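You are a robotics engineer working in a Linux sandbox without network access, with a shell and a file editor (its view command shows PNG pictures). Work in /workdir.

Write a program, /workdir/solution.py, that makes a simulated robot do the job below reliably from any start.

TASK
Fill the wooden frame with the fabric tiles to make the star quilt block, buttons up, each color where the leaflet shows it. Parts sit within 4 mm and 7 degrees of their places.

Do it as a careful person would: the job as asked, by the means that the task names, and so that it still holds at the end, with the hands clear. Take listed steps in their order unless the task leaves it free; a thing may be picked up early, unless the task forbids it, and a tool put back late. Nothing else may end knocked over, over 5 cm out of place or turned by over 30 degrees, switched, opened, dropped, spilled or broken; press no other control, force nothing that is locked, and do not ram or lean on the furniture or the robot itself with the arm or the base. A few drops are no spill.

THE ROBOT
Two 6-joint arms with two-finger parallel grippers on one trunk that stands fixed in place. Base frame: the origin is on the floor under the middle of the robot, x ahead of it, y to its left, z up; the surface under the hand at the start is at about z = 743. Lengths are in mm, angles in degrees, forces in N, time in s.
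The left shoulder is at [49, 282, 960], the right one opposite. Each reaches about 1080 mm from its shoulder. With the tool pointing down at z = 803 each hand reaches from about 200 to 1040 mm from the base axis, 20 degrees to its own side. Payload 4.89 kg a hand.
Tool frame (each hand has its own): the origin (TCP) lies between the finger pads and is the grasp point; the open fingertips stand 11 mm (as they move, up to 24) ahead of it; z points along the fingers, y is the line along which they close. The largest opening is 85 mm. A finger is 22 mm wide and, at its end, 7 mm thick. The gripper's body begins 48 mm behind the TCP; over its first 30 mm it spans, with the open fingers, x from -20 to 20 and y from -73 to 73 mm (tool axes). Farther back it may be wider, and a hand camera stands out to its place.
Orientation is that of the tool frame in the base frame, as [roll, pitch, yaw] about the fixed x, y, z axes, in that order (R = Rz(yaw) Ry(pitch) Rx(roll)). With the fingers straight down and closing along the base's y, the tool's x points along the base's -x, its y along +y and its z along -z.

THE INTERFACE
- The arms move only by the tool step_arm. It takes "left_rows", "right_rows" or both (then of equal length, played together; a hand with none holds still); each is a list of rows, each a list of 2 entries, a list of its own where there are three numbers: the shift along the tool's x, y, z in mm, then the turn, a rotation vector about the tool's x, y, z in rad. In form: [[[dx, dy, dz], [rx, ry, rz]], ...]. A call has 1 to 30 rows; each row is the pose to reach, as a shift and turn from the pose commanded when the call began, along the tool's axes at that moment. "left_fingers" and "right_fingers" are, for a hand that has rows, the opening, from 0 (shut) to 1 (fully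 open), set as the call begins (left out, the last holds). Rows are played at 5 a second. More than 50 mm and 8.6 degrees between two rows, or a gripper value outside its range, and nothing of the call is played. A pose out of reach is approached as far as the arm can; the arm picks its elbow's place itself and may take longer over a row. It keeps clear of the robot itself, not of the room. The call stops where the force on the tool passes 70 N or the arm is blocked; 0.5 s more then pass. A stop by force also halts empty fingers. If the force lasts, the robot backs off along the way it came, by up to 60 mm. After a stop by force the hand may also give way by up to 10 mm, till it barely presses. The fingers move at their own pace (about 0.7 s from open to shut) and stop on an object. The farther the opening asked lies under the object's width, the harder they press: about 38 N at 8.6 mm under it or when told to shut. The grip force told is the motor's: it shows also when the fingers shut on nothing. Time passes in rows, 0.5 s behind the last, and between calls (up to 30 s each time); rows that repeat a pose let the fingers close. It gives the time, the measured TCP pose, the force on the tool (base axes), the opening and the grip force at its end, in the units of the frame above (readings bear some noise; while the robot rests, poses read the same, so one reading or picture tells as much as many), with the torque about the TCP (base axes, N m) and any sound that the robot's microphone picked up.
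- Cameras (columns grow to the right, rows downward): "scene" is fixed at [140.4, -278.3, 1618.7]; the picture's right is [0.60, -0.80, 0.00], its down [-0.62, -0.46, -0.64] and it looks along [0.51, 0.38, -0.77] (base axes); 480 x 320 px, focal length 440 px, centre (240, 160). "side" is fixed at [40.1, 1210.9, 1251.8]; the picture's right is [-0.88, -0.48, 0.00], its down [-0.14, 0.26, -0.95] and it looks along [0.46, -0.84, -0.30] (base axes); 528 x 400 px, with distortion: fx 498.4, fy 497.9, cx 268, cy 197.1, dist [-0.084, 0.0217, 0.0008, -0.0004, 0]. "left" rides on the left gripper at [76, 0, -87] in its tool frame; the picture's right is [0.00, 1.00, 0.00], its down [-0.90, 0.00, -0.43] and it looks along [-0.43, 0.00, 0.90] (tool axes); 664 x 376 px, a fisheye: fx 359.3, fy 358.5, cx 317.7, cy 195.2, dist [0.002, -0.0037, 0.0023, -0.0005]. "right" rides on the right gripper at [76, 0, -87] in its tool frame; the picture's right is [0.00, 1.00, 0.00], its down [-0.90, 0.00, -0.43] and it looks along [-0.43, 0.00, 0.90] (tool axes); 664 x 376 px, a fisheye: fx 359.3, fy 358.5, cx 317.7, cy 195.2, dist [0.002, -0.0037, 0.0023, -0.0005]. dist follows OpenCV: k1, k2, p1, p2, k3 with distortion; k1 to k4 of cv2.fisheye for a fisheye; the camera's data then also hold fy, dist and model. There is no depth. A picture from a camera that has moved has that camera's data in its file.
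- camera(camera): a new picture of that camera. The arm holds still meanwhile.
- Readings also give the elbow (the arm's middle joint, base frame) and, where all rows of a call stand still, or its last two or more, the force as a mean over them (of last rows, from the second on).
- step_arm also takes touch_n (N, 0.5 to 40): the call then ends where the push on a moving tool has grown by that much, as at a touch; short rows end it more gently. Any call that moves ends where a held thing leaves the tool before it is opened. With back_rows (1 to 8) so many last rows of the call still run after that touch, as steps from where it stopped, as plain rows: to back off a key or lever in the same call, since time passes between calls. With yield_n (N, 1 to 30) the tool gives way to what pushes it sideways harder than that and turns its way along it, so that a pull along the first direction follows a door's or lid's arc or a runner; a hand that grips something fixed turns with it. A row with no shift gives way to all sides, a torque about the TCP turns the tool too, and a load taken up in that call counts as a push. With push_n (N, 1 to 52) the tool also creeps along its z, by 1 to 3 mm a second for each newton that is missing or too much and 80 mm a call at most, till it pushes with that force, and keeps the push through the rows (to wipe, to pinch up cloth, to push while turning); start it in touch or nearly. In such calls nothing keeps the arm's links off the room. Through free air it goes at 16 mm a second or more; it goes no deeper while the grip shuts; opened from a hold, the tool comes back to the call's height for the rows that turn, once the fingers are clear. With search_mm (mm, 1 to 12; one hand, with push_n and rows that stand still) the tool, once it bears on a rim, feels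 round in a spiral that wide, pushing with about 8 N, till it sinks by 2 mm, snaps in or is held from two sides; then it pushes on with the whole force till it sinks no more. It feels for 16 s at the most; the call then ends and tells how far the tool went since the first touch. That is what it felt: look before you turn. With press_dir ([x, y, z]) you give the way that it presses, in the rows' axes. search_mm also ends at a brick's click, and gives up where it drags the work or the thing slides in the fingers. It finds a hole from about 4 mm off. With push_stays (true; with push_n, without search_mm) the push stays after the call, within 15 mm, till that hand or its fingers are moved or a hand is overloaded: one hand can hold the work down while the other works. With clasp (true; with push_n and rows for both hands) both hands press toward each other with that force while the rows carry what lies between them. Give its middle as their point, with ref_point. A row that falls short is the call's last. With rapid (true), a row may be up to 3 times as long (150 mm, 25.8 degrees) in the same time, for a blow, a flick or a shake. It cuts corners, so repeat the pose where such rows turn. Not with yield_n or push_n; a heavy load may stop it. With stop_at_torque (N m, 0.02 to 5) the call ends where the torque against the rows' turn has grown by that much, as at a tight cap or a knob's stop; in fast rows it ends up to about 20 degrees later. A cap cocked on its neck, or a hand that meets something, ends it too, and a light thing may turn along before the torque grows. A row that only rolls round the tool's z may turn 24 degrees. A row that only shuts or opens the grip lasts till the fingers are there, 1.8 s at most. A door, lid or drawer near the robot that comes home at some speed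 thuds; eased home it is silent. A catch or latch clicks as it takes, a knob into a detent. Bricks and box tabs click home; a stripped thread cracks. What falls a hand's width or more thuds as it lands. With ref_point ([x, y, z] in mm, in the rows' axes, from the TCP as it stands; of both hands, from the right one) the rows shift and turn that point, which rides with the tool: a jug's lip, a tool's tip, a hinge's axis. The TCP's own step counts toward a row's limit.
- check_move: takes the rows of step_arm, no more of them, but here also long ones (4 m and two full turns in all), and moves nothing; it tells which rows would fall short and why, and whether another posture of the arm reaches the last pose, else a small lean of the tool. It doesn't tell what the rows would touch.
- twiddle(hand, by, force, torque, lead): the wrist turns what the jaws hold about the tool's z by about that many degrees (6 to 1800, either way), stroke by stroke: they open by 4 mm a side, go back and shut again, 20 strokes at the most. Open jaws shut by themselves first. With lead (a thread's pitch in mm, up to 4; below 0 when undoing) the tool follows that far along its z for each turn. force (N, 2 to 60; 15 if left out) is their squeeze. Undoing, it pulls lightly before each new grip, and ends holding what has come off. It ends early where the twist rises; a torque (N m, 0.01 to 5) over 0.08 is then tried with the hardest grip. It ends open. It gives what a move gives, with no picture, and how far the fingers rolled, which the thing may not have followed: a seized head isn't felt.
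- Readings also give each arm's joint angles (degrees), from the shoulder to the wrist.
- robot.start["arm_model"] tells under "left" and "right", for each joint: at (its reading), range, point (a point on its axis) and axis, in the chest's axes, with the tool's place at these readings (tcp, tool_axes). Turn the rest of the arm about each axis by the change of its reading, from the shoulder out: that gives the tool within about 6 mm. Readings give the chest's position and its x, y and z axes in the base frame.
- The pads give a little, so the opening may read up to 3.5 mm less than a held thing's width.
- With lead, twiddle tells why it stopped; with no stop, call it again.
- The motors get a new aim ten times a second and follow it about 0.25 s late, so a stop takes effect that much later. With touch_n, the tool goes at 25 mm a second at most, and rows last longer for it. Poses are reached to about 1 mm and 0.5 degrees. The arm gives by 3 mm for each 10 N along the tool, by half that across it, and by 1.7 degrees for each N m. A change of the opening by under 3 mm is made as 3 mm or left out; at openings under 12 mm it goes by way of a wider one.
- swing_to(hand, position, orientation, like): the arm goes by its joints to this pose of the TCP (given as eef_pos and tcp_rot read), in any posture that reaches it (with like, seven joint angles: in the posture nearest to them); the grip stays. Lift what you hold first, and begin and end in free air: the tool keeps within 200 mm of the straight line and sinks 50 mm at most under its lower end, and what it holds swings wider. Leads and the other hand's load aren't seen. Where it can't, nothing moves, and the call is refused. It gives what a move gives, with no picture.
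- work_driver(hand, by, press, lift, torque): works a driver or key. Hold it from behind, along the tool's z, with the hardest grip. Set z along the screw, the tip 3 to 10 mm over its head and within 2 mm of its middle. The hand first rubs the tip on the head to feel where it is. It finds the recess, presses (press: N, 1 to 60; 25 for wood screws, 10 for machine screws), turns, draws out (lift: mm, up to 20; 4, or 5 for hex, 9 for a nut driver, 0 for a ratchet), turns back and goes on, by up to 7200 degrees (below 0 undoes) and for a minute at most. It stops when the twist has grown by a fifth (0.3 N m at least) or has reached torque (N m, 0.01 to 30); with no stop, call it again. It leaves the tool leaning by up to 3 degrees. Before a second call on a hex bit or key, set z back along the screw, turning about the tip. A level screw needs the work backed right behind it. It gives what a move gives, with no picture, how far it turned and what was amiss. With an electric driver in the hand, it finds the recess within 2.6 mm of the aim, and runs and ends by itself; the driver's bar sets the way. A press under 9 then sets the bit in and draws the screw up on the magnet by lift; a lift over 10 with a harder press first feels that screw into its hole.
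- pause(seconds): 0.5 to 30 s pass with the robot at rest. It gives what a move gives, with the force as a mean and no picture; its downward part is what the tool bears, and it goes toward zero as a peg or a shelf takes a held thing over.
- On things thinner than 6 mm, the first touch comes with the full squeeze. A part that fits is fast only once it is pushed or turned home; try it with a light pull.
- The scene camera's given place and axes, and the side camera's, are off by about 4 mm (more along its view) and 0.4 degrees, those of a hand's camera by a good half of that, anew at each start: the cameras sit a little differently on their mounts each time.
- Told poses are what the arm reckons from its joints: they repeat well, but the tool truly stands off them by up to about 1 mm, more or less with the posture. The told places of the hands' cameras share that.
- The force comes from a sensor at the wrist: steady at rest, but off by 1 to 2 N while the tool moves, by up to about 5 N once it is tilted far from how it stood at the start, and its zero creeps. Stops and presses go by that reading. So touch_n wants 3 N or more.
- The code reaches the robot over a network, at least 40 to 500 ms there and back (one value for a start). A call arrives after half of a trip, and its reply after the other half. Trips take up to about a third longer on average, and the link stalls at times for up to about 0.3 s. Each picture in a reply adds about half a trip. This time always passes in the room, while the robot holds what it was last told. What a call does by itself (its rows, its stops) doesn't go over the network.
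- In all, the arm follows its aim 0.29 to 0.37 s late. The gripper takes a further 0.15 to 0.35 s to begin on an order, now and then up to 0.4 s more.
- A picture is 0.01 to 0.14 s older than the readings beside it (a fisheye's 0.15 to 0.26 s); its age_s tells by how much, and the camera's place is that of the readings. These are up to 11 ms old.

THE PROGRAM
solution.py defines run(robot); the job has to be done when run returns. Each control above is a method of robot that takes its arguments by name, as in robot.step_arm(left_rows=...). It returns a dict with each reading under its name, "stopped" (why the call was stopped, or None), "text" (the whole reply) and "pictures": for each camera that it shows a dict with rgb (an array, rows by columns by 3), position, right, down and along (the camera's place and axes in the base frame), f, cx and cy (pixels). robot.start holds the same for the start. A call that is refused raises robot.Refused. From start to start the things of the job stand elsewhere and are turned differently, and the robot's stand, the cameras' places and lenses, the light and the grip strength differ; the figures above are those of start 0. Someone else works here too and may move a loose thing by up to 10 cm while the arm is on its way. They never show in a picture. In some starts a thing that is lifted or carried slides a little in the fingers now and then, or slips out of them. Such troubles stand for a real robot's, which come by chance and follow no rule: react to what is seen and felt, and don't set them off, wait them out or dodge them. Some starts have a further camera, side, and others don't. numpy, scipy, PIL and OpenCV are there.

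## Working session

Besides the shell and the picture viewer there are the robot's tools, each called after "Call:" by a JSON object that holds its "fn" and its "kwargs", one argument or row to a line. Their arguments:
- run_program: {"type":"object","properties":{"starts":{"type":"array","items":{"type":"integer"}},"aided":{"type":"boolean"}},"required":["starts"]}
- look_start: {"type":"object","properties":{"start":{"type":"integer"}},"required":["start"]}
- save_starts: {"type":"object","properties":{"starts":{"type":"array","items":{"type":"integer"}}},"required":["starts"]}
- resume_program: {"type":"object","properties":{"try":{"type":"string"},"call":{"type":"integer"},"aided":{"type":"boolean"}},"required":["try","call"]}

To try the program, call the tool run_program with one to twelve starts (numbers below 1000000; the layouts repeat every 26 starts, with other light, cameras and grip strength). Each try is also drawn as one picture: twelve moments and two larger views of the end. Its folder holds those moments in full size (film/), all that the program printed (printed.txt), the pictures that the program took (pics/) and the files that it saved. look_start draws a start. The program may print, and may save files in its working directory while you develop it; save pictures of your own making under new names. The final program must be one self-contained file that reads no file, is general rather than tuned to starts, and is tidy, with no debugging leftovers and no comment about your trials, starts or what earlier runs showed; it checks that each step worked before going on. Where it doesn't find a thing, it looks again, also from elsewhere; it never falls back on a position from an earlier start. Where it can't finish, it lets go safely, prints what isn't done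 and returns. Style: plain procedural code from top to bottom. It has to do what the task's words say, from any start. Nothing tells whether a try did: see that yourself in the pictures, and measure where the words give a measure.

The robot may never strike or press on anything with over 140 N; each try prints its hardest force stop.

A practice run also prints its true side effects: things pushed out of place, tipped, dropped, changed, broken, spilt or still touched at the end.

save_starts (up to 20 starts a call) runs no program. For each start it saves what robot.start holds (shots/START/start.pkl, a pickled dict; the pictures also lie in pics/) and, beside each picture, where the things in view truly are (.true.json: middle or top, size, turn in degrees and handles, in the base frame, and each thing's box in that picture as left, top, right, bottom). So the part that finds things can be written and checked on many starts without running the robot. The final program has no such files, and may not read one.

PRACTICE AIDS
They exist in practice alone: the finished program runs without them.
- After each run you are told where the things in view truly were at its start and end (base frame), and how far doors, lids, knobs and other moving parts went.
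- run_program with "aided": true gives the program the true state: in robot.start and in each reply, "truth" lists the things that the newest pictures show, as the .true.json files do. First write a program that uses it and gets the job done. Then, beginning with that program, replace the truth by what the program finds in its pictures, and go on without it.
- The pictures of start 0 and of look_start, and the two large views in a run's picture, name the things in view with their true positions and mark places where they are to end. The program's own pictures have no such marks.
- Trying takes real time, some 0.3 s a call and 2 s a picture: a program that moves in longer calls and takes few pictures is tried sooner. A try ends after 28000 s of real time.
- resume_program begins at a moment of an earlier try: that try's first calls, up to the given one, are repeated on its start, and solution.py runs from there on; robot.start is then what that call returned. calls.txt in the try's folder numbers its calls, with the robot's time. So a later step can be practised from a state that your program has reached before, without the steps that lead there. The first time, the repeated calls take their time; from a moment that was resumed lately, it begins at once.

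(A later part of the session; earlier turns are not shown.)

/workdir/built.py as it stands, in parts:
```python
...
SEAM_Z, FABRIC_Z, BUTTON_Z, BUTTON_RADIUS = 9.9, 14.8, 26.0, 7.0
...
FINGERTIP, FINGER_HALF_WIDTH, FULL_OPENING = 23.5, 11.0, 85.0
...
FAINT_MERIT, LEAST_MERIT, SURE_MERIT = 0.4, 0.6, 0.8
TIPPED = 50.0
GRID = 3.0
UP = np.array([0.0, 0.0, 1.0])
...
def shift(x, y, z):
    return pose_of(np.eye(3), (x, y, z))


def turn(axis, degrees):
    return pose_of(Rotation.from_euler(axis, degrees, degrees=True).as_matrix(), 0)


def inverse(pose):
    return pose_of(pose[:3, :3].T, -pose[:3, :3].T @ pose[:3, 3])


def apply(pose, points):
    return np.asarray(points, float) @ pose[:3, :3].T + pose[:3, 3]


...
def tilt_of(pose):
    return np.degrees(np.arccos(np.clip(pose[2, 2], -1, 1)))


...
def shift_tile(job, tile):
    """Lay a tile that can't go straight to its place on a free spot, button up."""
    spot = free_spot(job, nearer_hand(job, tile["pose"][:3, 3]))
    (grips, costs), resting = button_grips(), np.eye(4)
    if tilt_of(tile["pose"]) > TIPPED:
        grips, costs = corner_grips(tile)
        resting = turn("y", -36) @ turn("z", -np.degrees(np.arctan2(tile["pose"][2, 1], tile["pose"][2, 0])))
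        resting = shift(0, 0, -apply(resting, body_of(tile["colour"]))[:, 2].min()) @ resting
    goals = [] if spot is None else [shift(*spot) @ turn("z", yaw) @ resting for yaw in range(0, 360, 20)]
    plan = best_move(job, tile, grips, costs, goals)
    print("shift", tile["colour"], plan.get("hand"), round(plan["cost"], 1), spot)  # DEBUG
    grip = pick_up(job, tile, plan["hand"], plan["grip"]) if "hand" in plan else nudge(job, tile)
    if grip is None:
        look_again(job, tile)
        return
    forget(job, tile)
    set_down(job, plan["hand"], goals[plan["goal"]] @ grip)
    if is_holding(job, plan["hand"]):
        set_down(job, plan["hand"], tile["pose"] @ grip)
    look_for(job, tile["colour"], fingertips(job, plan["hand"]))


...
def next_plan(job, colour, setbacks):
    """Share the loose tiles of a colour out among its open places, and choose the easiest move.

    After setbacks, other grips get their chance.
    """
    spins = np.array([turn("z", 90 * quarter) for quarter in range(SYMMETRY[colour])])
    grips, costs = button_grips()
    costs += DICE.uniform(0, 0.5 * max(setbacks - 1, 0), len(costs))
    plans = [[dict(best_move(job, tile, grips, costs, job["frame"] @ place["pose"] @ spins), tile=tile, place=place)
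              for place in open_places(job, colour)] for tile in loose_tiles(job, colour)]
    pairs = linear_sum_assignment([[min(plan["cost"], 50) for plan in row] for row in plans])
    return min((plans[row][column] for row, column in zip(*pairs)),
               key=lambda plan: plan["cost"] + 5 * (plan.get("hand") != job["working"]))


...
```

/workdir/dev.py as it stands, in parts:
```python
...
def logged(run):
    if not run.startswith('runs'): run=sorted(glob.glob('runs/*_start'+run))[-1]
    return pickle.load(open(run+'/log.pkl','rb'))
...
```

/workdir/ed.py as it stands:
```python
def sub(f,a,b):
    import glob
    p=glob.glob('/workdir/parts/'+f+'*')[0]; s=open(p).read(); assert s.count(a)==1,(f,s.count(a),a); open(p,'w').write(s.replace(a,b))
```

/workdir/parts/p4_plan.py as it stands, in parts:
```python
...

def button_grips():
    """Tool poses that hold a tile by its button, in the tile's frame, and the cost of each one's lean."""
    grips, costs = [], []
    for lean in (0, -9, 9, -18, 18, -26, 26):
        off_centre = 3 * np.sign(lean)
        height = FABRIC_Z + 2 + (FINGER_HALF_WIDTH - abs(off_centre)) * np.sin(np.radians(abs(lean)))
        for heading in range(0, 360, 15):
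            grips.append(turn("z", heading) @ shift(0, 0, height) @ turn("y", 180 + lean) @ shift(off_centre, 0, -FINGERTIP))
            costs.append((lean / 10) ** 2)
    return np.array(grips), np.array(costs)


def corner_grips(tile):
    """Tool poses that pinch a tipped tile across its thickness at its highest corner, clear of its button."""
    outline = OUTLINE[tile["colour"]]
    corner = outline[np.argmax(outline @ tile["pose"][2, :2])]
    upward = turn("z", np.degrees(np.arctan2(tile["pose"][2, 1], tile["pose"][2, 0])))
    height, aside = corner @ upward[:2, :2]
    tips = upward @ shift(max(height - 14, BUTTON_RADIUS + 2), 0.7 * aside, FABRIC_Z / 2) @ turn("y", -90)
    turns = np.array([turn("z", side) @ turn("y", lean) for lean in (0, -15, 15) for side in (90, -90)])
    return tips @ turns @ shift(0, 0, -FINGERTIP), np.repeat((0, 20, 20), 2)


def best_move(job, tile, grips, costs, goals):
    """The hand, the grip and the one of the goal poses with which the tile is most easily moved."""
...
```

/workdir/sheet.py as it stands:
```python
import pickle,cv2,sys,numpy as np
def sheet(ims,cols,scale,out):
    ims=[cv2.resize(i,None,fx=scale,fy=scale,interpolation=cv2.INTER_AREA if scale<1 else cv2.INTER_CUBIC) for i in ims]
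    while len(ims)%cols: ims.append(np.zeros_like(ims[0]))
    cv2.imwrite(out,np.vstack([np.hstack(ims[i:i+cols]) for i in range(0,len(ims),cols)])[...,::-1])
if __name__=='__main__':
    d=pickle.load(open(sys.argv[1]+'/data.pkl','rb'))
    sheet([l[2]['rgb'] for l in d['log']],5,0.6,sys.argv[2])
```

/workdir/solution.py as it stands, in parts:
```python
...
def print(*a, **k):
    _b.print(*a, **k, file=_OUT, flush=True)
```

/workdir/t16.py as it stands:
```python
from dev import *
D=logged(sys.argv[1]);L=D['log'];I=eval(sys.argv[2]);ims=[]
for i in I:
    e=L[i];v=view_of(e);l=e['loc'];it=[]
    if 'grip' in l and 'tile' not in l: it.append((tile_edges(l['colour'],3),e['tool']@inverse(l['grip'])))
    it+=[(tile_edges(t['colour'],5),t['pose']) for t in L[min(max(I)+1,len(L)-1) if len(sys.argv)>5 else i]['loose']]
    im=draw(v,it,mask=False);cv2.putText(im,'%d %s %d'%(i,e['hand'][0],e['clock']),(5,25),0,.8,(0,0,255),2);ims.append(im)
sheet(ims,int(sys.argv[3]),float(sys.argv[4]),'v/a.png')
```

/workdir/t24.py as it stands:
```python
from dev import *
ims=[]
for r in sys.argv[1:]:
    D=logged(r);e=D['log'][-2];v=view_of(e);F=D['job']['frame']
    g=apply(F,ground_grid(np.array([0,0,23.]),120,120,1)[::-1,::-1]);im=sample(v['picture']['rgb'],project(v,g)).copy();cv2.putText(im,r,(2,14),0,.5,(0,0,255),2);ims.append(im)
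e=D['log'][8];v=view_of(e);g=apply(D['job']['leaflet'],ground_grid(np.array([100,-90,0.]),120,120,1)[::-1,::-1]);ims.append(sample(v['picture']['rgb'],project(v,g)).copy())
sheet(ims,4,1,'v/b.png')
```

Call:
{"fn": "run_program", "kwargs": {
  "starts": [88,89,90,91,92,93,94,95,96,97,98,99]
}}

```text
start 88: the program ran to its end; ended at 517 s after 304 calls; force stops 0; side effects: none; picture: runs/010_start88/film.png
truly, at the start (base frame, mm): block frame middle [775.0, 117.0, 756.0], turned -90.0 degrees; large square tile middle [870.0, 460.0, 759.0], turned -138.0 degrees; small square tile middle [876.0, 285.0, 759.0], turned -84.0 degrees; small square tile middle [602.0, 422.0, 754.0], turned -36.0 degrees; small square tile middle [589.0, 237.0, 749.0], turned 12.0 degrees; small square tile middle [816.0, -270.0, 758.0], turned -57.0 degrees; large triangle tile middle [675.0, 317.0, 759.0], turned 86.0 degrees; large triangle tile middle [752.0, 427.0, 759.0], turned -94.0 degrees; large triangle tile middle [883.0, -50.0, 759.0], turned -84.0 degrees; large triangle tile middle [731.0, -101.0, 759.0], turned -99.0 degrees; small triangle tile middle [809.0, 287.0, 759.0], turned 5.0 degrees; small triangle tile middle [599.0, -182.0, 749.0], turned -45.0 degrees; small triangle tile middle [910.0, -147.0, 759.0], turned 9.0 degrees; small triangle tile middle [591.0, -70.0, 749.0], turned -94.0 degrees; small triangle tile middle [746.0, 331.0, 759.0], turned -82.0 degrees; small triangle tile middle [813.0, -58.0, 759.0], turned -96.0 degrees
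truly, at the end (base frame, mm): block frame middle [775.0, 117.0, 756.0], turned -90.0 degrees; large square tile middle [776.0, 117.0, 767.0], turned 180.0 degrees; small square tile middle [844.0, 185.0, 767.0], turned -90.0 degrees; small square tile middle [707.0, 49.0, 767.0], turned -90.0 degrees; small square tile middle [707.0, 185.0, 767.0], turned 0.0 degrees; small square tile middle [844.0, 49.0, 767.0], turned 90.0 degrees; large triangle tile middle [707.0, 117.0, 767.0], turned 90.0 degrees; large triangle tile middle [844.0, 117.0, 767.0], turned -90.0 degrees; large triangle tile middle [775.0, 49.0, 767.0], turned 180.0 degrees; large triangle tile middle [775.0, 185.0, 767.0], turned 0.0 degrees; small triangle tile middle [752.0, 185.0, 767.0], turned 0.0 degrees; small triangle tile middle [844.0, 140.0, 767.0], turned -90.0 degrees; small triangle tile middle [708.0, 95.0, 767.0], turned 90.0 degrees; small triangle tile middle [799.0, 49.0, 767.0], turned 180.0 degrees; small triangle tile middle [799.0, 185.0, 767.0], turned 89.0 degrees; small triangle tile middle [843.0, 95.0, 767.0], turned 0.0 degrees

start 89: the program ran to its end; ended at 527 s after 304 calls; force stops 0; side effects: none; picture: runs/010_start89/film.png
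truly, at the start (base frame, mm): block frame middle [843.0, 190.0, 750.0], turned -91.0 degrees; large square tile middle [954.0, 489.0, 754.0], turned 151.0 degrees; small square tile middle [955.0, 344.0, 754.0], turned 141.0 degrees; small square tile middle [698.0, 579.0, 751.0], turned 54.0 degrees; small square tile middle [644.0, 25.0, 744.0], turned 81.0 degrees; small square tile middle [858.0, -198.0, 752.0], turned -68.0 degrees; large triangle tile middle [771.0, 431.0, 754.0], turned 100.0 degrees; large triangle tile middle [820.0, 549.0, 754.0], turned 7.0 degrees; large triangle tile middle [944.0, -2.0, 754.0], turned -88.0 degrees; large triangle tile middle [724.0, -177.0, 754.0], turned 85.0 degrees; small triangle tile middle [879.0, 359.0, 754.0], turned 4.0 degrees; small triangle tile middle [629.0, -170.0, 744.0], turned 156.0 degrees; small triangle tile middle [926.0, -71.0, 754.0], turned 81.0 degrees; small triangle tile middle [653.0, -73.0, 744.0], turned -69.0 degrees; small triangle tile middle [654.0, 325.0, 744.0], turned 145.0 degrees; small triangle tile middle [821.0, -13.0, 754.0], turned 113.0 degrees
truly, at the end (base frame, mm): block frame middle [843.0, 190.0, 750.0], turned -91.0 degrees; large square tile middle [843.0, 190.0, 762.0], turned 179.0 degrees; small square tile middle [912.0, 257.0, 762.0], turned 179.0 degrees; small square tile middle [910.0, 121.0, 762.0], turned -91.0 degrees; small square tile middle [776.0, 259.0, 762.0], turned 89.0 degrees; small square tile middle [774.0, 123.0, 762.0], turned 90.0 degrees; large triangle tile middle [774.0, 190.0, 762.0], turned 89.0 degrees; large triangle tile middle [845.0, 258.0, 762.0], turned -1.0 degrees; large triangle tile middle [911.0, 189.0, 762.0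], turned -91.0 degrees; large triangle tile middle [842.0, 122.0, 762.0], turned 179.0 degrees; small triangle tile middle [820.0, 258.0, 762.0], turned -1.0 degrees; small triangle tile middle [865.0, 121.0, 762.0], turned 179.0 degrees; small triangle tile middle [775.0, 169.0, 762.0], turned 89.0 degrees; small triangle tile middle [911.0, 211.0, 762.0], turned -91.0 degrees; small triangle tile middle [776.0, 214.0, 762.0], turned 179.0 degrees; small triangle tile middle [867.0, 257.0, 762.0], turned 89.0 degrees

start 90: the program ran to its end; ended at 579 s after 310 calls; force stops 0; side effects: none; picture: runs/010_start90/film.png
truly, at the start (base frame, mm): block frame middle [775.0, 238.0, 750.0], turned -89.0 degrees; large square tile middle [913.0, 527.0, 754.0], turned -139.0 degrees; small square tile middle [873.0, 407.0, 754.0], turned -83.0 degrees; small square tile middle [641.0, 570.0, 754.0], turned -7.0 degrees; small square tile middle [694.0, -97.0, 754.0], turned -50.0 degrees; small square tile middle [767.0, -119.0, 754.0], turned 120.0 degrees; large triangle tile middle [591.0, 377.0, 744.0], turned 32.0 degrees; large triangle tile middle [728.0, 520.0, 754.0], turned 100.0 degrees; large triangle tile middle [881.0, 49.0, 754.0], turned -86.0 degrees; large triangle tile middle [594.0, -2.0, 744.0], turned 80.0 degrees; small triangle tile middle [806.0, 408.0, 754.0], turned 6.0 degrees; small triangle tile middle [745.0, 67.0, 754.0], turned -97.0 degrees; small triangle tile middle [865.0, -21.0, 754.0], turned 83.0 degrees; small triangle tile middle [596.0, -105.0, 744.0], turned -66.0 degrees; small triangle tile middle [706.0, 406.0, 754.0], turned 142.0 degrees; small triangle tile middle [815.0, 63.0,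 754.0], turned -95.0 degrees
truly, at the end (base frame, mm): block frame middle [775.0, 238.0, 750.0], turned -89.0 degrees; large square tile middle [776.0, 238.0, 762.0], turned -180.0 degrees; small square tile middle [844.0, 170.0, 762.0], turned -89.0 degrees; small square tile middle [842.0, 307.0, 762.0], turned 1.0 degrees; small square tile middle [707.0, 305.0, 762.0], turned 1.0 degrees; small square tile middle [708.0, 169.0, 762.0], turned -179.0 degrees; large triangle tile middle [775.0, 306.0, 762.0], turned 1.0 degrees; large triangle tile middle [707.0, 237.0, 762.0], turned 90.0 degrees; large triangle tile middle [843.0, 238.0, 762.0], turned -89.0 degrees; large triangle tile middle [777.0, 170.0, 762.0], turned -180.0 degrees; small triangle tile middle [752.0, 305.0, 762.0], turned 1.0 degrees; small triangle tile middle [799.0, 170.0, 762.0], turned -180.0 degrees; small triangle tile middle [708.0, 214.0, 762.0], turned 91.0 degrees; small triangle tile middle [843.0, 261.0, 762.0], turned -90.0 degrees; small triangle tile middle [797.0, 306.0, 762.0], turned 91.0 degrees; small triangle tile middle [707.0, 260.0, 762.0], turned 180.0 degrees

start 91: the program ran to its end; ended at 572 s after 300 calls; force stops 0; side effects: none; picture: runs/010_start91/film.png
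truly, at the start (base frame, mm): block frame middle [791.0, 286.0, 764.0], turned -88.0 degrees; large square tile middle [917.0, 597.0, 768.0], turned -144.0 degrees; small square tile middle [885.0, 458.0, 768.0], turned -82.0 degrees; small square tile middle [676.0, 634.0, 768.0], turned -18.0 degrees; small square tile middle [713.0, 38.0, 768.0], turned 131.0 degrees; small square tile middle [805.0, -44.0, 768.0], turned -102.0 degrees; large triangle tile middle [625.0, 532.0, 765.0], turned -159.0 degrees; large triangle tile middle [781.0, 641.0, 768.0], turned 27.0 degrees; large triangle tile middle [902.0, 100.0, 768.0], turned -85.0 degrees; large triangle tile middle [669.0, -63.0, 768.0], turned 161.0 degrees; small triangle tile middle [818.0, 457.0, 768.0], turned 7.0 degrees; small triangle tile middle [765.0, 115.0, 768.0], turned -96.0 degrees; small triangle tile middle [888.0, 30.0, 768.0], turned 84.0 degrees; small triangle tile middle [620.0, 140.0, 758.0], turned -151.0 degrees; small triangle tile middle [753.0, 499.0, 768.0], turned -80.0 degrees; small triangle tile middle [835.0, 113.0, 768.0], turned -94.0 degrees
truly, at the end (base frame, mm): block frame middle [791.0, 286.0, 764.0], turned -88.0 degrees; large square tile middle [792.0, 286.0, 776.0], turned -178.0 degrees; small square tile middle [856.0, 357.0, 776.0], turned -88.0 degrees; small square tile middle [725.0, 216.0, 776.0], turned -88.0 degrees; small square tile middle [721.0, 352.0, 776.0], turned -178.0 degrees; small square tile middle [862.0, 221.0, 776.0], turned -88.0 degrees; large triangle tile middle [724.0, 283.0, 776.0], turned 92.0 degrees; large triangle tile middle [789.0, 355.0, 776.0], turned 2.0 degrees; large triangle tile middle [859.0, 289.0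, 776.0], turned -88.0 degrees; large triangle tile middle [793.0, 219.0, 776.0], turned -178.0 degrees; small triangle tile middle [766.0, 354.0, 776.0], turned 2.0 degrees; small triangle tile middle [858.0, 312.0, 776.0], turned -89.0 degrees; small triangle tile middle [724.0, 261.0, 776.0], turned 92.0 degrees; small triangle tile middle [818.0, 219.0, 776.0], turned -178.0 degrees; small triangle tile middle [723.0, 307.0, 776.0], turned -178.0 degrees; small triangle tile middle [860.0, 266.0, 776.0], turned 2.0 degrees

start 92: the program ran to its end; ended at 578 s after 346 calls; force stops 0; side effects: none; picture: runs/010_start92/film.png
truly, at the start (base frame, mm): block frame middle [757.0, 127.0, 766.0], turned -86.0 degrees; large square tile middle [834.0, 405.0, 770.0], turned 129.0 degrees; small square tile middle [845.0, 301.0, 770.0], turned -80.0 degrees; small square tile middle [538.0, 382.0, 760.0], turned -158.0 degrees; small square tile middle [618.0, -38.0, 768.0], turned 112.0 degrees; small square tile middle [755.0, -250.0, 770.0], turned 34.0 degrees; large triangle tile middle [617.0, 292.0, 770.0], turned 36.0 degrees; large triangle tile middle [640.0, 471.0, 770.0], turned -155.0 degrees; large triangle tile middle [874.0, -56.0, 770.0], turned -83.0 degrees; large triangle tile middle [675.0, -190.0, 770.0], turned 98.0 degrees; small triangle tile middle [778.0, 298.0, 770.0], turned 9.0 degrees; small triangle tile middle [737.0, -45.0, 770.0], turned -94.0 degrees; small triangle tile middle [862.0, -126.0, 770.0], turned 86.0 degrees; small triangle tile middle [605.0, -199.0, 760.0], turned -33.0 degrees; small triangle tile middle [712.0, 338.0, 770.0], turned -78.0 degrees; small triangle tile middle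 [807.0, -45.0, 770.0], turned -92.0 degrees
truly, at the end (base frame, mm): block frame middle [757.0, 127.0, 766.0], turned -86.0 degrees; large square tile middle [758.0, 127.0, 778.0], turned 94.0 degrees; small square tile middle [685.0, 190.0, 778.0], turned -87.0 degrees; small square tile middle [820.0, 199.0, 778.0], turned -176.0 degrees; small square tile middle [829.0, 63.0, 778.0], turned 94.0 degrees; small square tile middle [695.0, 54.0, 778.0], turned 94.0 degrees; large triangle tile middle [754.0, 195.0, 778.0], turned 4.0 degrees; large triangle tile middle [825.0, 131.0, 778.0], turned -86.0 degrees; large triangle tile middle [763.0, 59.0, 778.0], turned -176.0 degrees; large triangle tile middle [689.0, 122.0, 778.0], turned 94.0 degrees; small triangle tile middle [730.0, 193.0, 778.0], turned 4.0 degrees; small triangle tile middle [785.0, 60.0, 778.0], turned -176.0 degrees; small triangle tile middle [692.0, 99.0, 778.0], turned 94.0 degrees; small triangle tile middle [824.0, 154.0, 778.0], turned -85.0 degrees; small triangle tile middle [775.0, 196.0, 778.0], turned 94.0 degrees; small triangle tile middle [826.0, 109.0, 778.0], turned 4.0 degrees

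start 93: the program ran to its end; ended at 750 s after 395 calls; force stops 0; side effects: none; picture: runs/010_start93/film.png
truly, at the start (base frame, mm): block frame middle [772.0, 102.0, 752.0], turned -92.0 degrees; large square tile middle [915.0, 409.0, 755.0], turned 126.0 degrees; small square tile middle [895.0, 278.0, 755.0], turned -26.0 degrees; small square tile middle [594.0, 371.0, 745.0], turned -43.0 degrees; small square tile middle [596.0, -11.0, 750.0], turned -167.0 degrees; small square tile middle [743.0, -271.0, 755.0], turned -111.0 degrees; large triangle tile middle [620.0, 281.0, 753.0], turned -175.0 degrees; large triangle tile middle [759.0, 413.0, 755.0], turned -96.0 degrees; large triangle tile middle [869.0, -92.0, 755.0], turned -89.0 degrees; large triangle tile middle [622.0, -280.0, 755.0], turned 165.0 degrees; small triangle tile middle [811.0, 270.0, 755.0], turned 3.0 degrees; small triangle tile middle [577.0, -140.0, 745.0], turned 142.0 degrees; small triangle tile middle [835.0, -262.0, 755.0], turned 131.0 degrees; small triangle tile middle [684.0, -147.0, 755.0], turned 106.0 degrees; small triangle tile middle [749.0, 317.0, 755.0], turned -84.0 degrees; small triangle tile middle [754.0, -69.0, 755.0], turned -112.0 degrees
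truly, at the end (base frame, mm): block frame middle [772.0, 102.0, 752.0], turned -92.0 degrees; large square tile middle [772.0, 102.0, 763.0], turned 88.0 degrees; small square tile middle [842.0, 167.0, 763.0], turned -2.0 degrees; small square tile middle [706.0, 171.0, 763.0], turned -92.0 degrees; small square tile middle [837.0, 31.0, 763.0], turned 178.0 degrees; small square tile middle [701.0, 36.0, 763.0], turned -91.0 degrees; large triangle tile middle [704.0, 103.0, 763.0], turned 88.0 degrees; large triangle tile middle [774.0, 170.0, 763.0], turned -2.0 degrees; large triangle tile middle [770.0, 34.0, 763.0], turned 178.0 degrees; large triangle tile middle [840.0, 100.0, 763.0], turned -92.0 degrees; small triangle tile middle [752.0, 170.0, 763.0], turned -2.0 degrees; small triangle tile middle [840.0, 123.0, 763.0], turned -91.0 degrees; small triangle tile middle [792.0, 34.0, 763.0], turned 178.0 degrees; small triangle tile middle [703.0, 82.0, 763.0], turned 88.0 degrees; small triangle tile middle [705.0, 127.0, 763.0], turned 178.0 degrees; small triangle tile middle [839.0, 77.0, 763.0], turned -2.0 degrees

start 94: the program ran to its end; ended at 539 s after 288 calls; force stops 0; side effects: none; picture: runs/010_start94/film.png
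truly, at the start (base frame, mm): block frame middle [743.0, 261.0, 753.0], turned -90.0 degrees; large square tile middle [815.0, 616.0, 757.0], turned -4.0 degrees; small square tile middle [859.0, 471.0, 757.0], turned -129.0 degrees; small square tile middle [611.0, 558.0, 757.0], turned 131.0 degrees; small square tile middle [625.0, 100.0, 757.0], turned 125.0 degrees; small square tile middle [761.0, -77.0, 757.0], turned -44.0 degrees; large triangle tile middle [601.0, 437.0, 757.0], turned -155.0 degrees; large triangle tile middle [718.0, 571.0, 757.0], turned -94.0 degrees; large triangle tile middle [847.0, 71.0, 757.0], turned -87.0 degrees; large triangle tile middle [642.0, -101.0, 757.0], turned -54.0 degrees; small triangle tile middle [775.0, 431.0, 757.0], turned 5.0 degrees; small triangle tile middle [645.0, 5.0, 757.0], turned -106.0 degrees; small triangle tile middle [877.0, -18.0, 757.0], turned 56.0 degrees; small triangle tile middle [546.0, 73.0, 747.0], turned 71.0 degrees; small triangle tile middle [712.0, 475.0, 757.0], turned -82.0 degrees; small triangle tile middle [781.0, 86.0, 757.0], turned -96.0 degrees
truly, at the end (base frame, mm): block frame middle [743.0, 261.0, 753.0], turned -90.0 degrees; large square tile middle [743.0, 261.0, 765.0], turned 0.0 degrees; small square tile middle [675.0, 192.0, 765.0], turned -180.0 degrees; small square tile middle [811.0, 193.0, 765.0], turned 90.0 degrees; small square tile middle [811.0, 329.0, 765.0], turned -180.0 degrees; small square tile middle [675.0, 329.0, 765.0], turned 0.0 degrees; large triangle tile middle [675.0, 260.0, 765.0], turned 90.0 degrees; large triangle tile middle [744.0, 192.0, 765.0], turned -180.0 degrees; large triangle tile middle [811.0, 261.0, 765.0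], turned -90.0 degrees; large triangle tile middle [742.0, 329.0, 765.0], turned 0.0 degrees; small triangle tile middle [720.0, 329.0, 765.0], turned 0.0 degrees; small triangle tile middle [810.0, 284.0, 765.0], turned -91.0 degrees; small triangle tile middle [675.0, 237.0, 765.0], turned 90.0 degrees; small triangle tile middle [766.0, 193.0, 765.0], turned 180.0 degrees; small triangle tile middle [676.0, 282.0, 765.0], turned -180.0 degrees; small triangle tile middle [811.0, 239.0, 765.0], turned 0.0 degrees

start 95: the program ran to its end; ended at 589 s after 326 calls; force stops 0; side effects: none; picture: runs/010_start95/film.png
truly, at the start (base frame, mm): block frame middle [774.0, 148.0, 766.0], turned -96.0 degrees; large square tile middle [955.0, 414.0, 769.0], turned -29.0 degrees; small square tile middle [902.0, 284.0, 769.0], turned -52.0 degrees; small square tile middle [676.0, 422.0, 769.0], turned -71.0 degrees; small square tile middle [621.0, 8.0, 769.0], turned 36.0 degrees; small square tile middle [706.0, -187.0, 769.0], turned 118.0 degrees; large triangle tile middle [577.0, 335.0, 759.0], turned -91.0 degrees; large triangle tile middle [832.0, 510.0, 769.0], turned 178.0 degrees; large triangle tile middle [857.0, -53.0, 769.0], turned -93.0 degrees; large triangle tile middle [599.0, -83.0, 769.0], turned -131.0 degrees; small triangle tile middle [826.0, 313.0, 769.0], turned -1.0 degrees; small triangle tile middle [695.0, -5.0, 769.0], turned 124.0 degrees; small triangle tile middle [833.0, -120.0, 769.0], turned 76.0 degrees; small triangle tile middle [723.0, -91.0, 769.0], turned -16.0 degrees; small triangle tile middle [768.0, 364.0, 769.0], turned -88.0 degrees; small triangle tile middle [793.0, -30.0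, 769.0], turned -102.0 degrees
truly, at the end (base frame, mm): block frame middle [774.0, 148.0, 766.0], turned -96.0 degrees; large square tile middle [775.0, 147.0, 777.0], turned -6.0 degrees; small square tile middle [835.0, 72.0, 777.0], turned -96.0 degrees; small square tile middle [850.0, 208.0, 777.0], turned -97.0 degrees; small square tile middle [714.0, 223.0, 777.0], turned 84.0 degrees; small square tile middle [700.0, 88.0, 777.0], turned 174.0 degrees; large triangle tile middle [782.0, 215.0, 777.0], turned -6.0 degrees; large triangle tile middle [707.0, 155.0, 777.0], turned 84.0 degrees; large triangle tile middle [768.0, 80.0, 777.0], turned 173.0 degrees; large triangle tile middle [842.0, 140.0, 777.0], turned -96.0 degrees; small triangle tile middle [844.0, 163.0, 777.0], turned -96.0 degrees; small triangle tile middle [790.0, 77.0, 777.0], turned 174.0 degrees; small triangle tile middle [706.0, 132.0, 777.0], turned 84.0 degrees; small triangle tile middle [759.0, 217.0, 777.0], turned -6.0 degrees; small triangle tile middle [710.0, 177.0, 777.0], turned 173.0 degrees; small triangle tile middle [839.0, 118.0, 777.0], turned -6.0 degrees

start 96: the program ran to its end; ended at 533 s after 302 calls; force stops 0; side effects: none; picture: runs/010_start96/film.png
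truly, at the start (base frame, mm): block frame middle [817.0, 182.0, 764.0], turned -93.0 degrees; large square tile middle [931.0, 499.0, 767.0], turned -13.0 degrees; small square tile middle [930.0, 366.0, 767.0], turned -75.0 degrees; small square tile middle [724.0, 550.0, 767.0], turned -97.0 degrees; small square tile middle [686.0, -39.0, 767.0], turned 89.0 degrees; small square tile middle [866.0, -208.0, 766.0], turned -70.0 degrees; large triangle tile middle [655.0, 357.0, 757.0], turned 92.0 degrees; large triangle tile middle [809.0, 494.0, 767.0], turned -97.0 degrees; large triangle tile middle [911.0, -13.0, 767.0], turned -90.0 degrees; large triangle tile middle [658.0, -164.0, 767.0], turned -24.0 degrees; small triangle tile middle [859.0, 350.0, 767.0], turned 2.0 degrees; small triangle tile middle [614.0, -4.0, 757.0], turned -160.0 degrees; small triangle tile middle [891.0, -81.0, 767.0], turned 79.0 degrees; small triangle tile middle [780.0, -59.0, 767.0], turned -13.0 degrees; small triangle tile middle [739.0, 389.0, 767.0], turned 149.0 degrees; small triangle tile middle [800.0, 16.0, 767.0], turned 28.0 degrees
truly, at the end (base frame, mm): block frame middle [817.0, 183.0, 764.0], turned -93.0 degrees; large square tile middle [817.0, 183.0, 775.0], turned -3.0 degrees; small square tile middle [889.0, 247.0, 775.0], turned -93.0 degrees; small square tile middle [752.0, 254.0, 775.0], turned -93.0 degrees; small square tile middle [881.0, 111.0, 775.0], turned 87.0 degrees; small square tile middle [746.0, 118.0, 775.0], turned 87.0 degrees; large triangle tile middle [749.0, 186.0, 775.0], turned 87.0 degrees; large triangle tile middle [814.0, 114.0, 775.0], turned 177.0 degrees; large triangle tile middle [885.0, 179.0, 775.0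], turned -93.0 degrees; large triangle tile middle [821.0, 250.0, 775.0], turned -3.0 degrees; small triangle tile middle [886.0, 202.0, 775.0], turned -93.0 degrees; small triangle tile middle [837.0, 114.0, 775.0], turned 177.0 degrees; small triangle tile middle [749.0, 163.0, 775.0], turned 87.0 degrees; small triangle tile middle [798.0, 252.0, 775.0], turned -3.0 degrees; small triangle tile middle [845.0, 250.0, 775.0], turned 87.0 degrees; small triangle tile middle [884.0, 156.0, 775.0], turned -3.0 degrees

start 97: the program ran to its end; ended at 540 s after 324 calls; force stops 0; side effects: none; picture: runs/010_start97/film.png
truly, at the start (base frame, mm): block frame middle [759.0, 173.0, 761.0], turned -93.0 degrees; large square tile middle [909.0, 454.0, 765.0], turned -82.0 degrees; small square tile middle [893.0, 320.0, 765.0], turned -157.0 degrees; small square tile middle [577.0, 517.0, 755.0], turned 89.0 degrees; small square tile middle [631.0, -36.0, 765.0], turned 49.0 degrees; small square tile middle [768.0, -185.0, 765.0], turned -88.0 degrees; large triangle tile middle [592.0, 337.0, 757.0], turned 164.0 degrees; large triangle tile middle [750.0, 484.0, 765.0], turned -97.0 degrees; large triangle tile middle [854.0, -22.0, 765.0], turned -90.0 degrees; large triangle tile middle [539.0, -141.0, 755.0], turned -5.0 degrees; small triangle tile middle [800.0, 341.0, 765.0], turned 2.0 degrees; small triangle tile middle [571.0, 61.0, 755.0], turned 13.0 degrees; small triangle tile middle [834.0, -90.0, 765.0], turned 79.0 degrees; small triangle tile middle [723.0, -68.0, 765.0], turned -13.0 degrees; small triangle tile middle [739.0, 389.0, 765.0], turned -85.0 degrees; small triangle tile middle [789.0, -3.0, 765.0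], turned -99.0 degrees
truly, at the end (base frame, mm): block frame middle [759.0, 173.0, 761.0], turned -93.0 degrees; large square tile middle [760.0, 173.0, 773.0], turned -93.0 degrees; small square tile middle [824.0, 102.0, 773.0], turned 177.0 degrees; small square tile middle [830.0, 238.0, 773.0], turned 87.0 degrees; small square tile middle [694.0, 245.0, 773.0], turned 87.0 degrees; small square tile middle [688.0, 109.0, 773.0], turned -92.0 degrees; large triangle tile middle [691.0, 177.0, 773.0], turned 87.0 degrees; large triangle tile middle [756.0, 106.0, 773.0], turned 177.0 degrees; large triangle tile middle [827.0, 170.0, 773.0], turned -93.0 degrees; large triangle tile middle [763.0, 241.0, 773.0], turned -3.0 degrees; small triangle tile middle [828.0, 192.0, 773.0], turned -93.0 degrees; small triangle tile middle [779.0, 105.0, 773.0], turned 178.0 degrees; small triangle tile middle [691.0, 153.0, 773.0], turned 87.0 degrees; small triangle tile middle [740.0, 243.0, 773.0], turned -2.0 degrees; small triangle tile middle [692.0, 200.0, 773.0], turned 177.0 degrees; small triangle tile middle [826.0, 148.0, 773.0], turned -3.0 degrees

start 98: the program ran to its end; ended at 529 s after 332 calls; force stops 0; side effects: none; picture: runs/010_start98/film.png
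truly, at the start (base frame, mm): block frame middle [744.0, 168.0, 769.0], turned -86.0 degrees; large square tile middle [821.0, 441.0, 773.0], turned 177.0 degrees; small square tile middle [832.0, 342.0, 773.0], turned -80.0 degrees; small square tile middle [588.0, 533.0, 773.0], turned 138.0 degrees; small square tile middle [649.0, -44.0, 773.0], turned 136.0 degrees; small square tile middle [774.0, -195.0, 773.0], turned 158.0 degrees; large triangle tile middle [567.0, 387.0, 769.0], turned 73.0 degrees; large triangle tile middle [712.0, 498.0, 773.0], turned 117.0 degrees; large triangle tile middle [861.0, -15.0, 773.0], turned -83.0 degrees; large triangle tile middle [619.0, -157.0, 773.0], turned -102.0 degrees; small triangle tile middle [766.0, 340.0, 773.0], turned 9.0 degrees; small triangle tile middle [553.0, 14.0, 763.0], turned -86.0 degrees; small triangle tile middle [848.0, -85.0, 773.0], turned 86.0 degrees; small triangle tile middle [540.0, -53.0, 763.0], turned 133.0 degrees; small triangle tile middle [652.0, 392.0, 773.0], turned -149.0 degrees; small triangle tile middle [794.0, -4.0, 773.0], turned -92.0 degrees
truly, at the end (base frame, mm): block frame middle [744.0, 168.0, 769.0], turned -86.0 degrees; large square tile middle [744.0, 169.0, 781.0], turned -176.0 degrees; small square tile middle [671.0, 231.0, 781.0], turned -86.0 degrees; small square tile middle [816.0, 105.0, 781.0], turned 94.0 degrees; small square tile middle [807.0, 240.0, 781.0], turned -176.0 degrees; small square tile middle [680.0, 96.0, 781.0], turned -176.0 degrees; large triangle tile middle [739.0, 236.0, 781.0], turned 4.0 degrees; large triangle tile middle [676.0, 163.0, 781.0], turned 94.0 degrees; large triangle tile middle [748.0, 100.0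, 781.0], turned -176.0 degrees; large triangle tile middle [812.0, 173.0, 781.0], turned -86.0 degrees; small triangle tile middle [718.0, 234.0, 781.0], turned 4.0 degrees; small triangle tile middle [810.0, 195.0, 781.0], turned -87.0 degrees; small triangle tile middle [679.0, 141.0, 781.0], turned 94.0 degrees; small triangle tile middle [772.0, 102.0, 781.0], turned -176.0 degrees; small triangle tile middle [675.0, 187.0, 781.0], turned -176.0 degrees; small triangle tile middle [725.0, 98.0, 781.0], turned -86.0 degrees

start 99: the program ran to its end; ended at 564 s after 320 calls; force stops 0; side effects: none; picture: runs/010_start99/film.png
truly, at the start (base frame, mm): block frame middle [834.0, -1.0, 759.0], turned -95.0 degrees; large square tile middle [979.0, 332.0, 763.0], turned 54.0 degrees; small square tile middle [949.0, 157.0, 763.0], turned -89.0 degrees; small square tile middle [855.0, 346.0, 763.0], turned -133.0 degrees; small square tile middle [682.0, -147.0, 763.0], turned 101.0 degrees; small square tile middle [774.0, -342.0, 763.0], turned -175.0 degrees; large triangle tile middle [649.0, 160.0, 753.0], turned -70.0 degrees; large triangle tile middle [689.0, 317.0, 753.0], turned 102.0 degrees; large triangle tile middle [920.0, -200.0, 763.0], turned -92.0 degrees; large triangle tile middle [630.0, -327.0, 753.0], turned 51.0 degrees; small triangle tile middle [882.0, 165.0, 763.0], turned 0.0 degrees; small triangle tile middle [638.0, -222.0, 753.0], turned -4.0 degrees; small triangle tile middle [897.0, -268.0, 763.0], turned 77.0 degrees; small triangle tile middle [787.0, -241.0, 763.0], turned -15.0 degrees; small triangle tile middle [824.0, 215.0, 763.0], turned -87.0 degrees; small triangle tile middle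 [855.0, -179.0, 763.0], turned -101.0 degrees
truly, at the end (base frame, mm): block frame middle [834.0, -1.0, 759.0], turned -95.0 degrees; large square tile middle [834.0, -1.0, 771.0], turned -5.0 degrees; small square tile middle [908.0, 60.0, 771.0], turned -95.0 degrees; small square tile middle [773.0, 73.0, 771.0], turned 175.0 degrees; small square tile middle [895.0, -75.0, 771.0], turned 85.0 degrees; small square tile middle [760.0, -62.0, 771.0], turned 174.0 degrees; large triangle tile middle [840.0, 67.0, 771.0], turned -5.0 degrees; large triangle tile middle [766.0, 5.0, 771.0], turned 84.0 degrees; large triangle tile middle [901.0, -8.0, 771.0], turned -95.0 degrees; large triangle tile middle [827.0, -69.0, 771.0], turned 175.0 degrees; small triangle tile middle [904.0, 15.0, 771.0], turned -94.0 degrees; small triangle tile middle [818.0, 68.0, 771.0], turned -6.0 degrees; small triangle tile middle [851.0, -70.0, 771.0], turned 175.0 degrees; small triangle tile middle [764.0, -18.0, 771.0], turned 85.0 degrees; small triangle tile middle [863.0, 65.0, 771.0], turned 84.0 degrees; small triangle tile middle [805.0, -67.0, 771.0], turned -95.0 degrees
```

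```bash
cd /workdir; sed -i 's/nums\[3\]<.7 or nums\[4\]<.12 or (nums\[0\]\*\*2+nums\[1\]\*\*2)\*\*.5>2.2/nums[3]<.56 or nums[4]<.12 or (nums[0]**2+nums[1]**2)**.5>2.6/' rep.py; python rep.py 88 89 90 91 92 93 94 95 96 97 98 99; python t24.py 88 89 90 91 92 93 94 95 96 97 98 99
```

```text
88 t=483 plans=19 final off 1.4 yaw 0.6 sup 0.69 con 0.27 | 
89 t=491 plans=19 final off 2.2 yaw 0.7 sup 0.74 con 0.27 | 
90 t=542 plans=18 final off 1.5 yaw 1.1 sup 0.75 con 0.24 | b#67:held(-1.3 -2.4 -3.7 0.49)
91 t=526 plans=19 final off 1.4 yaw 1.3 sup 0.67 con 0.25 | #62:sits red [0.7 0.1] 0.4 0.53 0.36
92 t=546 plans=20 final off 1.8 yaw 0.8 sup 0.67 con 0.30 | b#68:frame(-0.21 0.21 -0 0.57) b#72:frame(0.39 0.22 0.34 0.69) b#78:held(-0.6 -0.1 10.2 0.75) b#79:held(-0.6 -0.2 9.7 0.74) b#82:held(2.4 -0 0.3 0.83) b#82:down4.0 b#83:held(2.8 0 0.3 0.84)
93 t=712 plans=27 final off 1.6 yaw 1.0 sup 0.65 con 0.26 | c#54:w30.4 c#59:held(0.2 0.1 0 0.58) #85:shift blue None inf #85:nudge right -15.2 [-79. #89:shift blue None inf #89:nudge right -14.7 [-79. #93:shift blue None inf #93:nudge right -14.9 [-79. #97:shift blue None inf #97:nudge right -16.4 [-79. #101:shift blue right 8.2
94 t=501 plans=17 final off 1.3 yaw 0.5 sup 0.66 con 0.17 | c#43:down2.4
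95 t=553 plans=20 final off 1.4 yaw 1.2 sup 0.67 con 0.32 | #72:shift blue right 40.3 b#73:pre0.54
96 t=491 plans=18 final off 1.4 yaw 0.5 sup 0.69 con 0.30 | 
97 t=507 plans=20 final off 1.7 yaw 0.4 sup 0.65 con 0.26 | g#27:pre-0.02 c#44:held(0.6 1 7.7 0.32)
98 t=496 plans=20 final off 1.5 yaw 0.9 sup 0.65 con 0.31 | c#46:down4.4 b#77:held(0.4 1.2 -22.5 0.23)
99 t=520 plans=19 final off 2.5 yaw 0.6 sup 0.65 con 0.16 | g#28:down2.1 c#37:down3.8 c#42:w0.0 r#56:down2.2 r#62:slid r#63:down3.1
```

View /workdir/v/b.png

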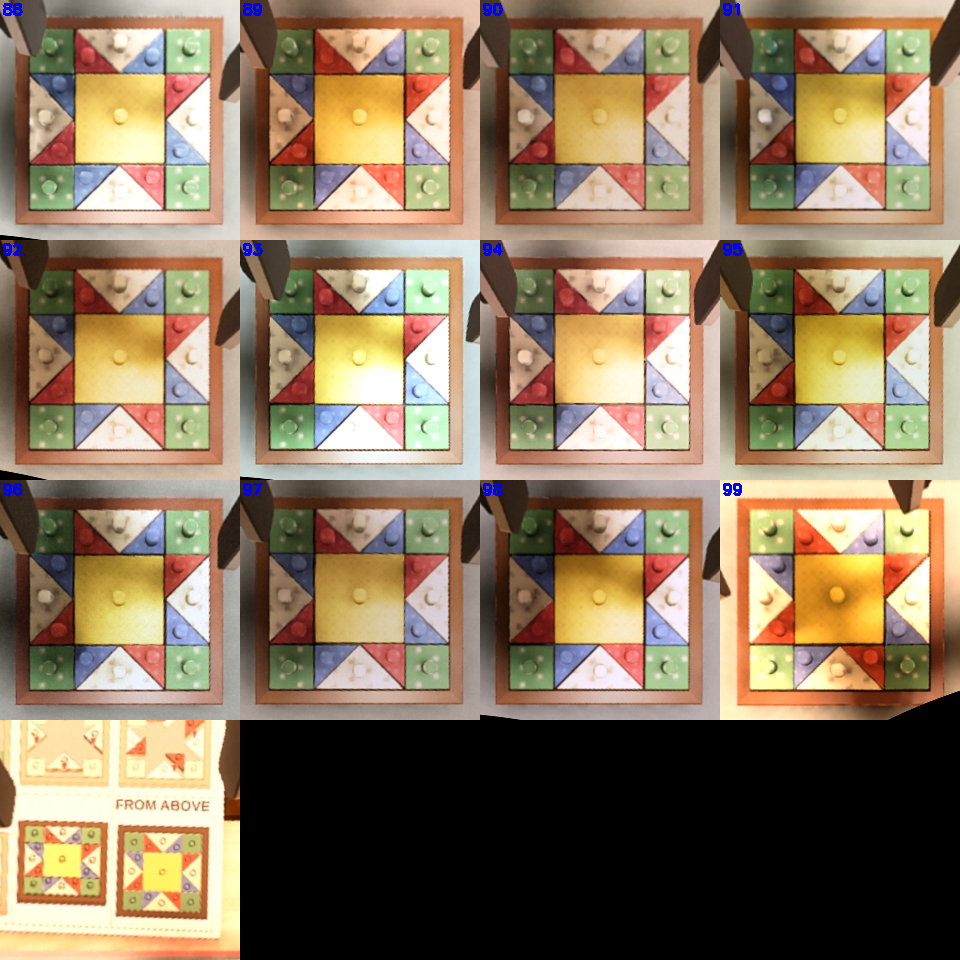

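```bash
cd /workdir && f(){ sed 's/\(  #[0-9]*\)*\(  #[0-9]*\)/\2/' | cut -c1-110; }; grep -B2 -A4 '#54' runs/010_start93/trace.txt | f; echo; sed -n '/#85/,/#106/p' runs/010_start93/trace.txt | grep -v ' to \|None inf' | f; echo; grep -B1 -A3 '#42' runs/010_start99/trace.txt | f; echo; grep -B1 -A3 '#39' runs/009_start80/trace.txt | f; echo; grep -A10 '#46' runs/010_start98/trace.txt | f; python t16.py 93 "[54,56,83,95]" 2 0.7
```

```text
  #53  found cream [-133. -386.   -9.] 13 0.77
298 cream left 4.9 True [-133. -386.   -9.] 13 to [71. -0.] lean 18
  #54  before grip 0.63
  gripped 30.4 [-0.8  1.5 -4.8]
  #57  found cream [-134. -384.   -0.] 35 0.77
334 cream right 14.3 True [-134. -384.   -0.] 35 to [71. -0.] lean 26
  #58  before grip 0.68

nudge right -15.2 [-79.   0.  10.] [ 0.29  0.   -0.96]
  #88  found blue [ 154. -375.   -5.] 26 0.89
nudge right -14.7 [-79.   0.  10.] [ 0.29  0.   -0.96]
  #92  found blue [ 154. -375.   -5.] 27 0.89
nudge right -14.9 [-79.   0.  10.] [ 0.29  0.   -0.96]
  #96  found blue [ 154. -375.   -6.] 28 0.9
nudge right -16.4 [-79.   0.  10.] [ 0.29  0.   -0.96]
  #100  found blue [ 154. -374.   -5.] 22 0.83
  #101shift blue right 8.2 [522.13304903  51.71342264 742.36756929]
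  #102  before grip 0.8
  gripped 13.6 [ 0.1 -0.3 -0.2]
  #105  found blue [-248.  -58.  -10.] 0 0.94
  #106  before grip 0.95

228 cream left 0.0 True [-177.  302.  -10.] 0 to [-71.   0.] lean 0
  #42  before grip 0.84
  gripped 0.0 [0.3 0.3 0.3]
  #45  found cream [-236.  347.  -10.] 0 0.83
257 cream left 0.0 True [-236.  347.  -10.] 0 to [-71.   0.] lean 0

196 cream left 4.8 [-196.  298.   -9.] 0 to [71. -0.] lean 18
  #39  before grip 0.78
  gripped 0.0 [-0.1 -0.2 -0.4]
  #42  found cream [-254.  331.  -10.] 0 0.87
217 cream left 4.9 [-254.  331.  -10.] 0 to [71. -0.] lean 18

  #46  held [ 1.1 -1.7  0. ] 1.2 0.62
  frame [0.43 0.11 0.11] 0.98
  lowered [-0.5 -0.2  5.2] True
  slid [0.2 0.  5.3] False
  down [ 0.3 -0.3  4.4] True [0.0, 0.0, -0.1]
  #47  held [-1.1 -0.7 -0. ] 1.5 0.77
  frame [-0.12  0.19 -0.07] 1.02
  lowered [ 0.3 -0.4  3.2] False
  slid [ 0.3 -0.4  3.2] False
  down [ 0.5 -0.3  1.3] True [0.5, -1.8, -0.2]
  #48  sits cream [-1.6  0.4] 0.2 1.0 0.48
```

View /workdir/v/a.png

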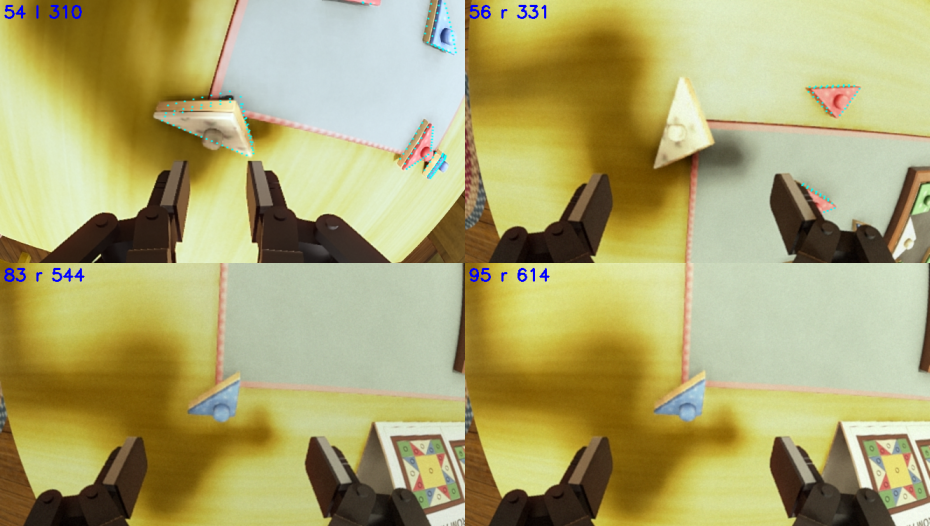

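```bash
cd /workdir && python - <<'E'
from ed import sub
s=open('parts/p4_plan.py').read()
a=s.index('def button_grips'); b=s.index('def corner_grips')
s=s[:a]+'''def button_grips(leans):
    """Tool poses that hold a tile by its button, in the tile's frame, and the cost of each one's lean."""
    grips, costs = [], []
    for lean in leans:
        off_centre = np.sign(lean) * (3 if abs(lean) < 30 else 8)
        height = FABRIC_Z + 2 + (FINGER_HALF_WIDTH - abs(off_centre)) * np.sin(np.radians(abs(lean)))
        grip = shift(0, 0, height) @ turn("y", 180 + lean) @ shift(off_centre, 0, -FINGERTIP)
        for heading in range(0, 360, 15):
            grips.append(turn("z", heading) @ grip)
            costs.append((lean / 10) ** 2)
    return np.array(grips), np.array(costs)


'''+s[b:]
open('parts/p4_plan.py','w').write(s)
sub('p1','TIPPED = 50.0\n','LEANS, STEEP_LEANS = (0, -9, 9, -18, 18, -26, 26), (-35, 35, -45, 45)\nTIPPED = 50.0\n')
sub('p7','grips, costs = button_grips()','grips, costs = button_grips(LEANS)')
sub('p7','resting = button_grips(), np.eye(4)','resting = button_grips(LEANS + STEEP_LEANS), np.eye(4)')
E
cat > t25.py <<'E'
from dev import *
R=np.random.default_rng(1);bad=[];n=0;nb=[0,0]
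for r in '101 80 84 93 99 79 81 89'.split():
    D=logged(r);job=D['job'];e=[e for e in D['log'] if len(e['loose'])>=16][0]
    for p in job['places']: p['filled']=False
    spot=job['centre']+(-250,np.clip(-job['centre'][1]/2,-90,90),0);goals=[shift(*spot)@turn('z',y) for y in range(0,360,40)]
    for t in e['loose']:
        if apply(inverse(job['frame']),t['pose'][:3,3])[0]<60: continue
        for k in range(6):
            a=R.uniform(0,360);p=t['pose'][:3,3]+apply(turn('z',a),(R.uniform(40,100),0,0));q=apply(inverse(job['frame']),p)
            if abs(q[:2]).max()<140 or (q[0]>150 and abs(q[1])<240): continue
            u=dict(t,pose=shift(*p[:2],job['frame'][2,3]-(10 if q[0]>150 else 0))@turn('z',R.uniform(0,360)));job['loose']=[u];n+=1
            c=[best_move(job,u,*button_grips(L),goals)['cost'] for L in(LEANS,LEANS+STEEP_LEANS)]
            nb[0]+=np.isinf(c[0]);nb[1]+=np.isinf(c[1])
            if np.isinf(c[1]): bad.append((r,p.round(),q.round()))
print(n,nb,bad)
D=logged('93');job=D['job'];e=D['log'][93];job['loose']=e['loose'];t=[t for t in e['loose'] if t['colour']=='blue'][0]
b=best_move(job,t,*button_grips(LEANS+STEEP_LEANS),[shift(522,51,742)@turn('z',y) for y in range(0,360,20)]);print(b['cost'],tilt_of(b['grip']),tilt_of(t['pose']))
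E
python t25.py
```

```text
185 [np.int64(6), np.int64(2)] [('93', array([1002., -239.,  738.]), array([ 243., -331.,   -5.])), ('81', array([ 980., -363.,  750.]), array([ 257., -334.,    3.]))]
14.419204621349916 145.0 27.055947592163232
```

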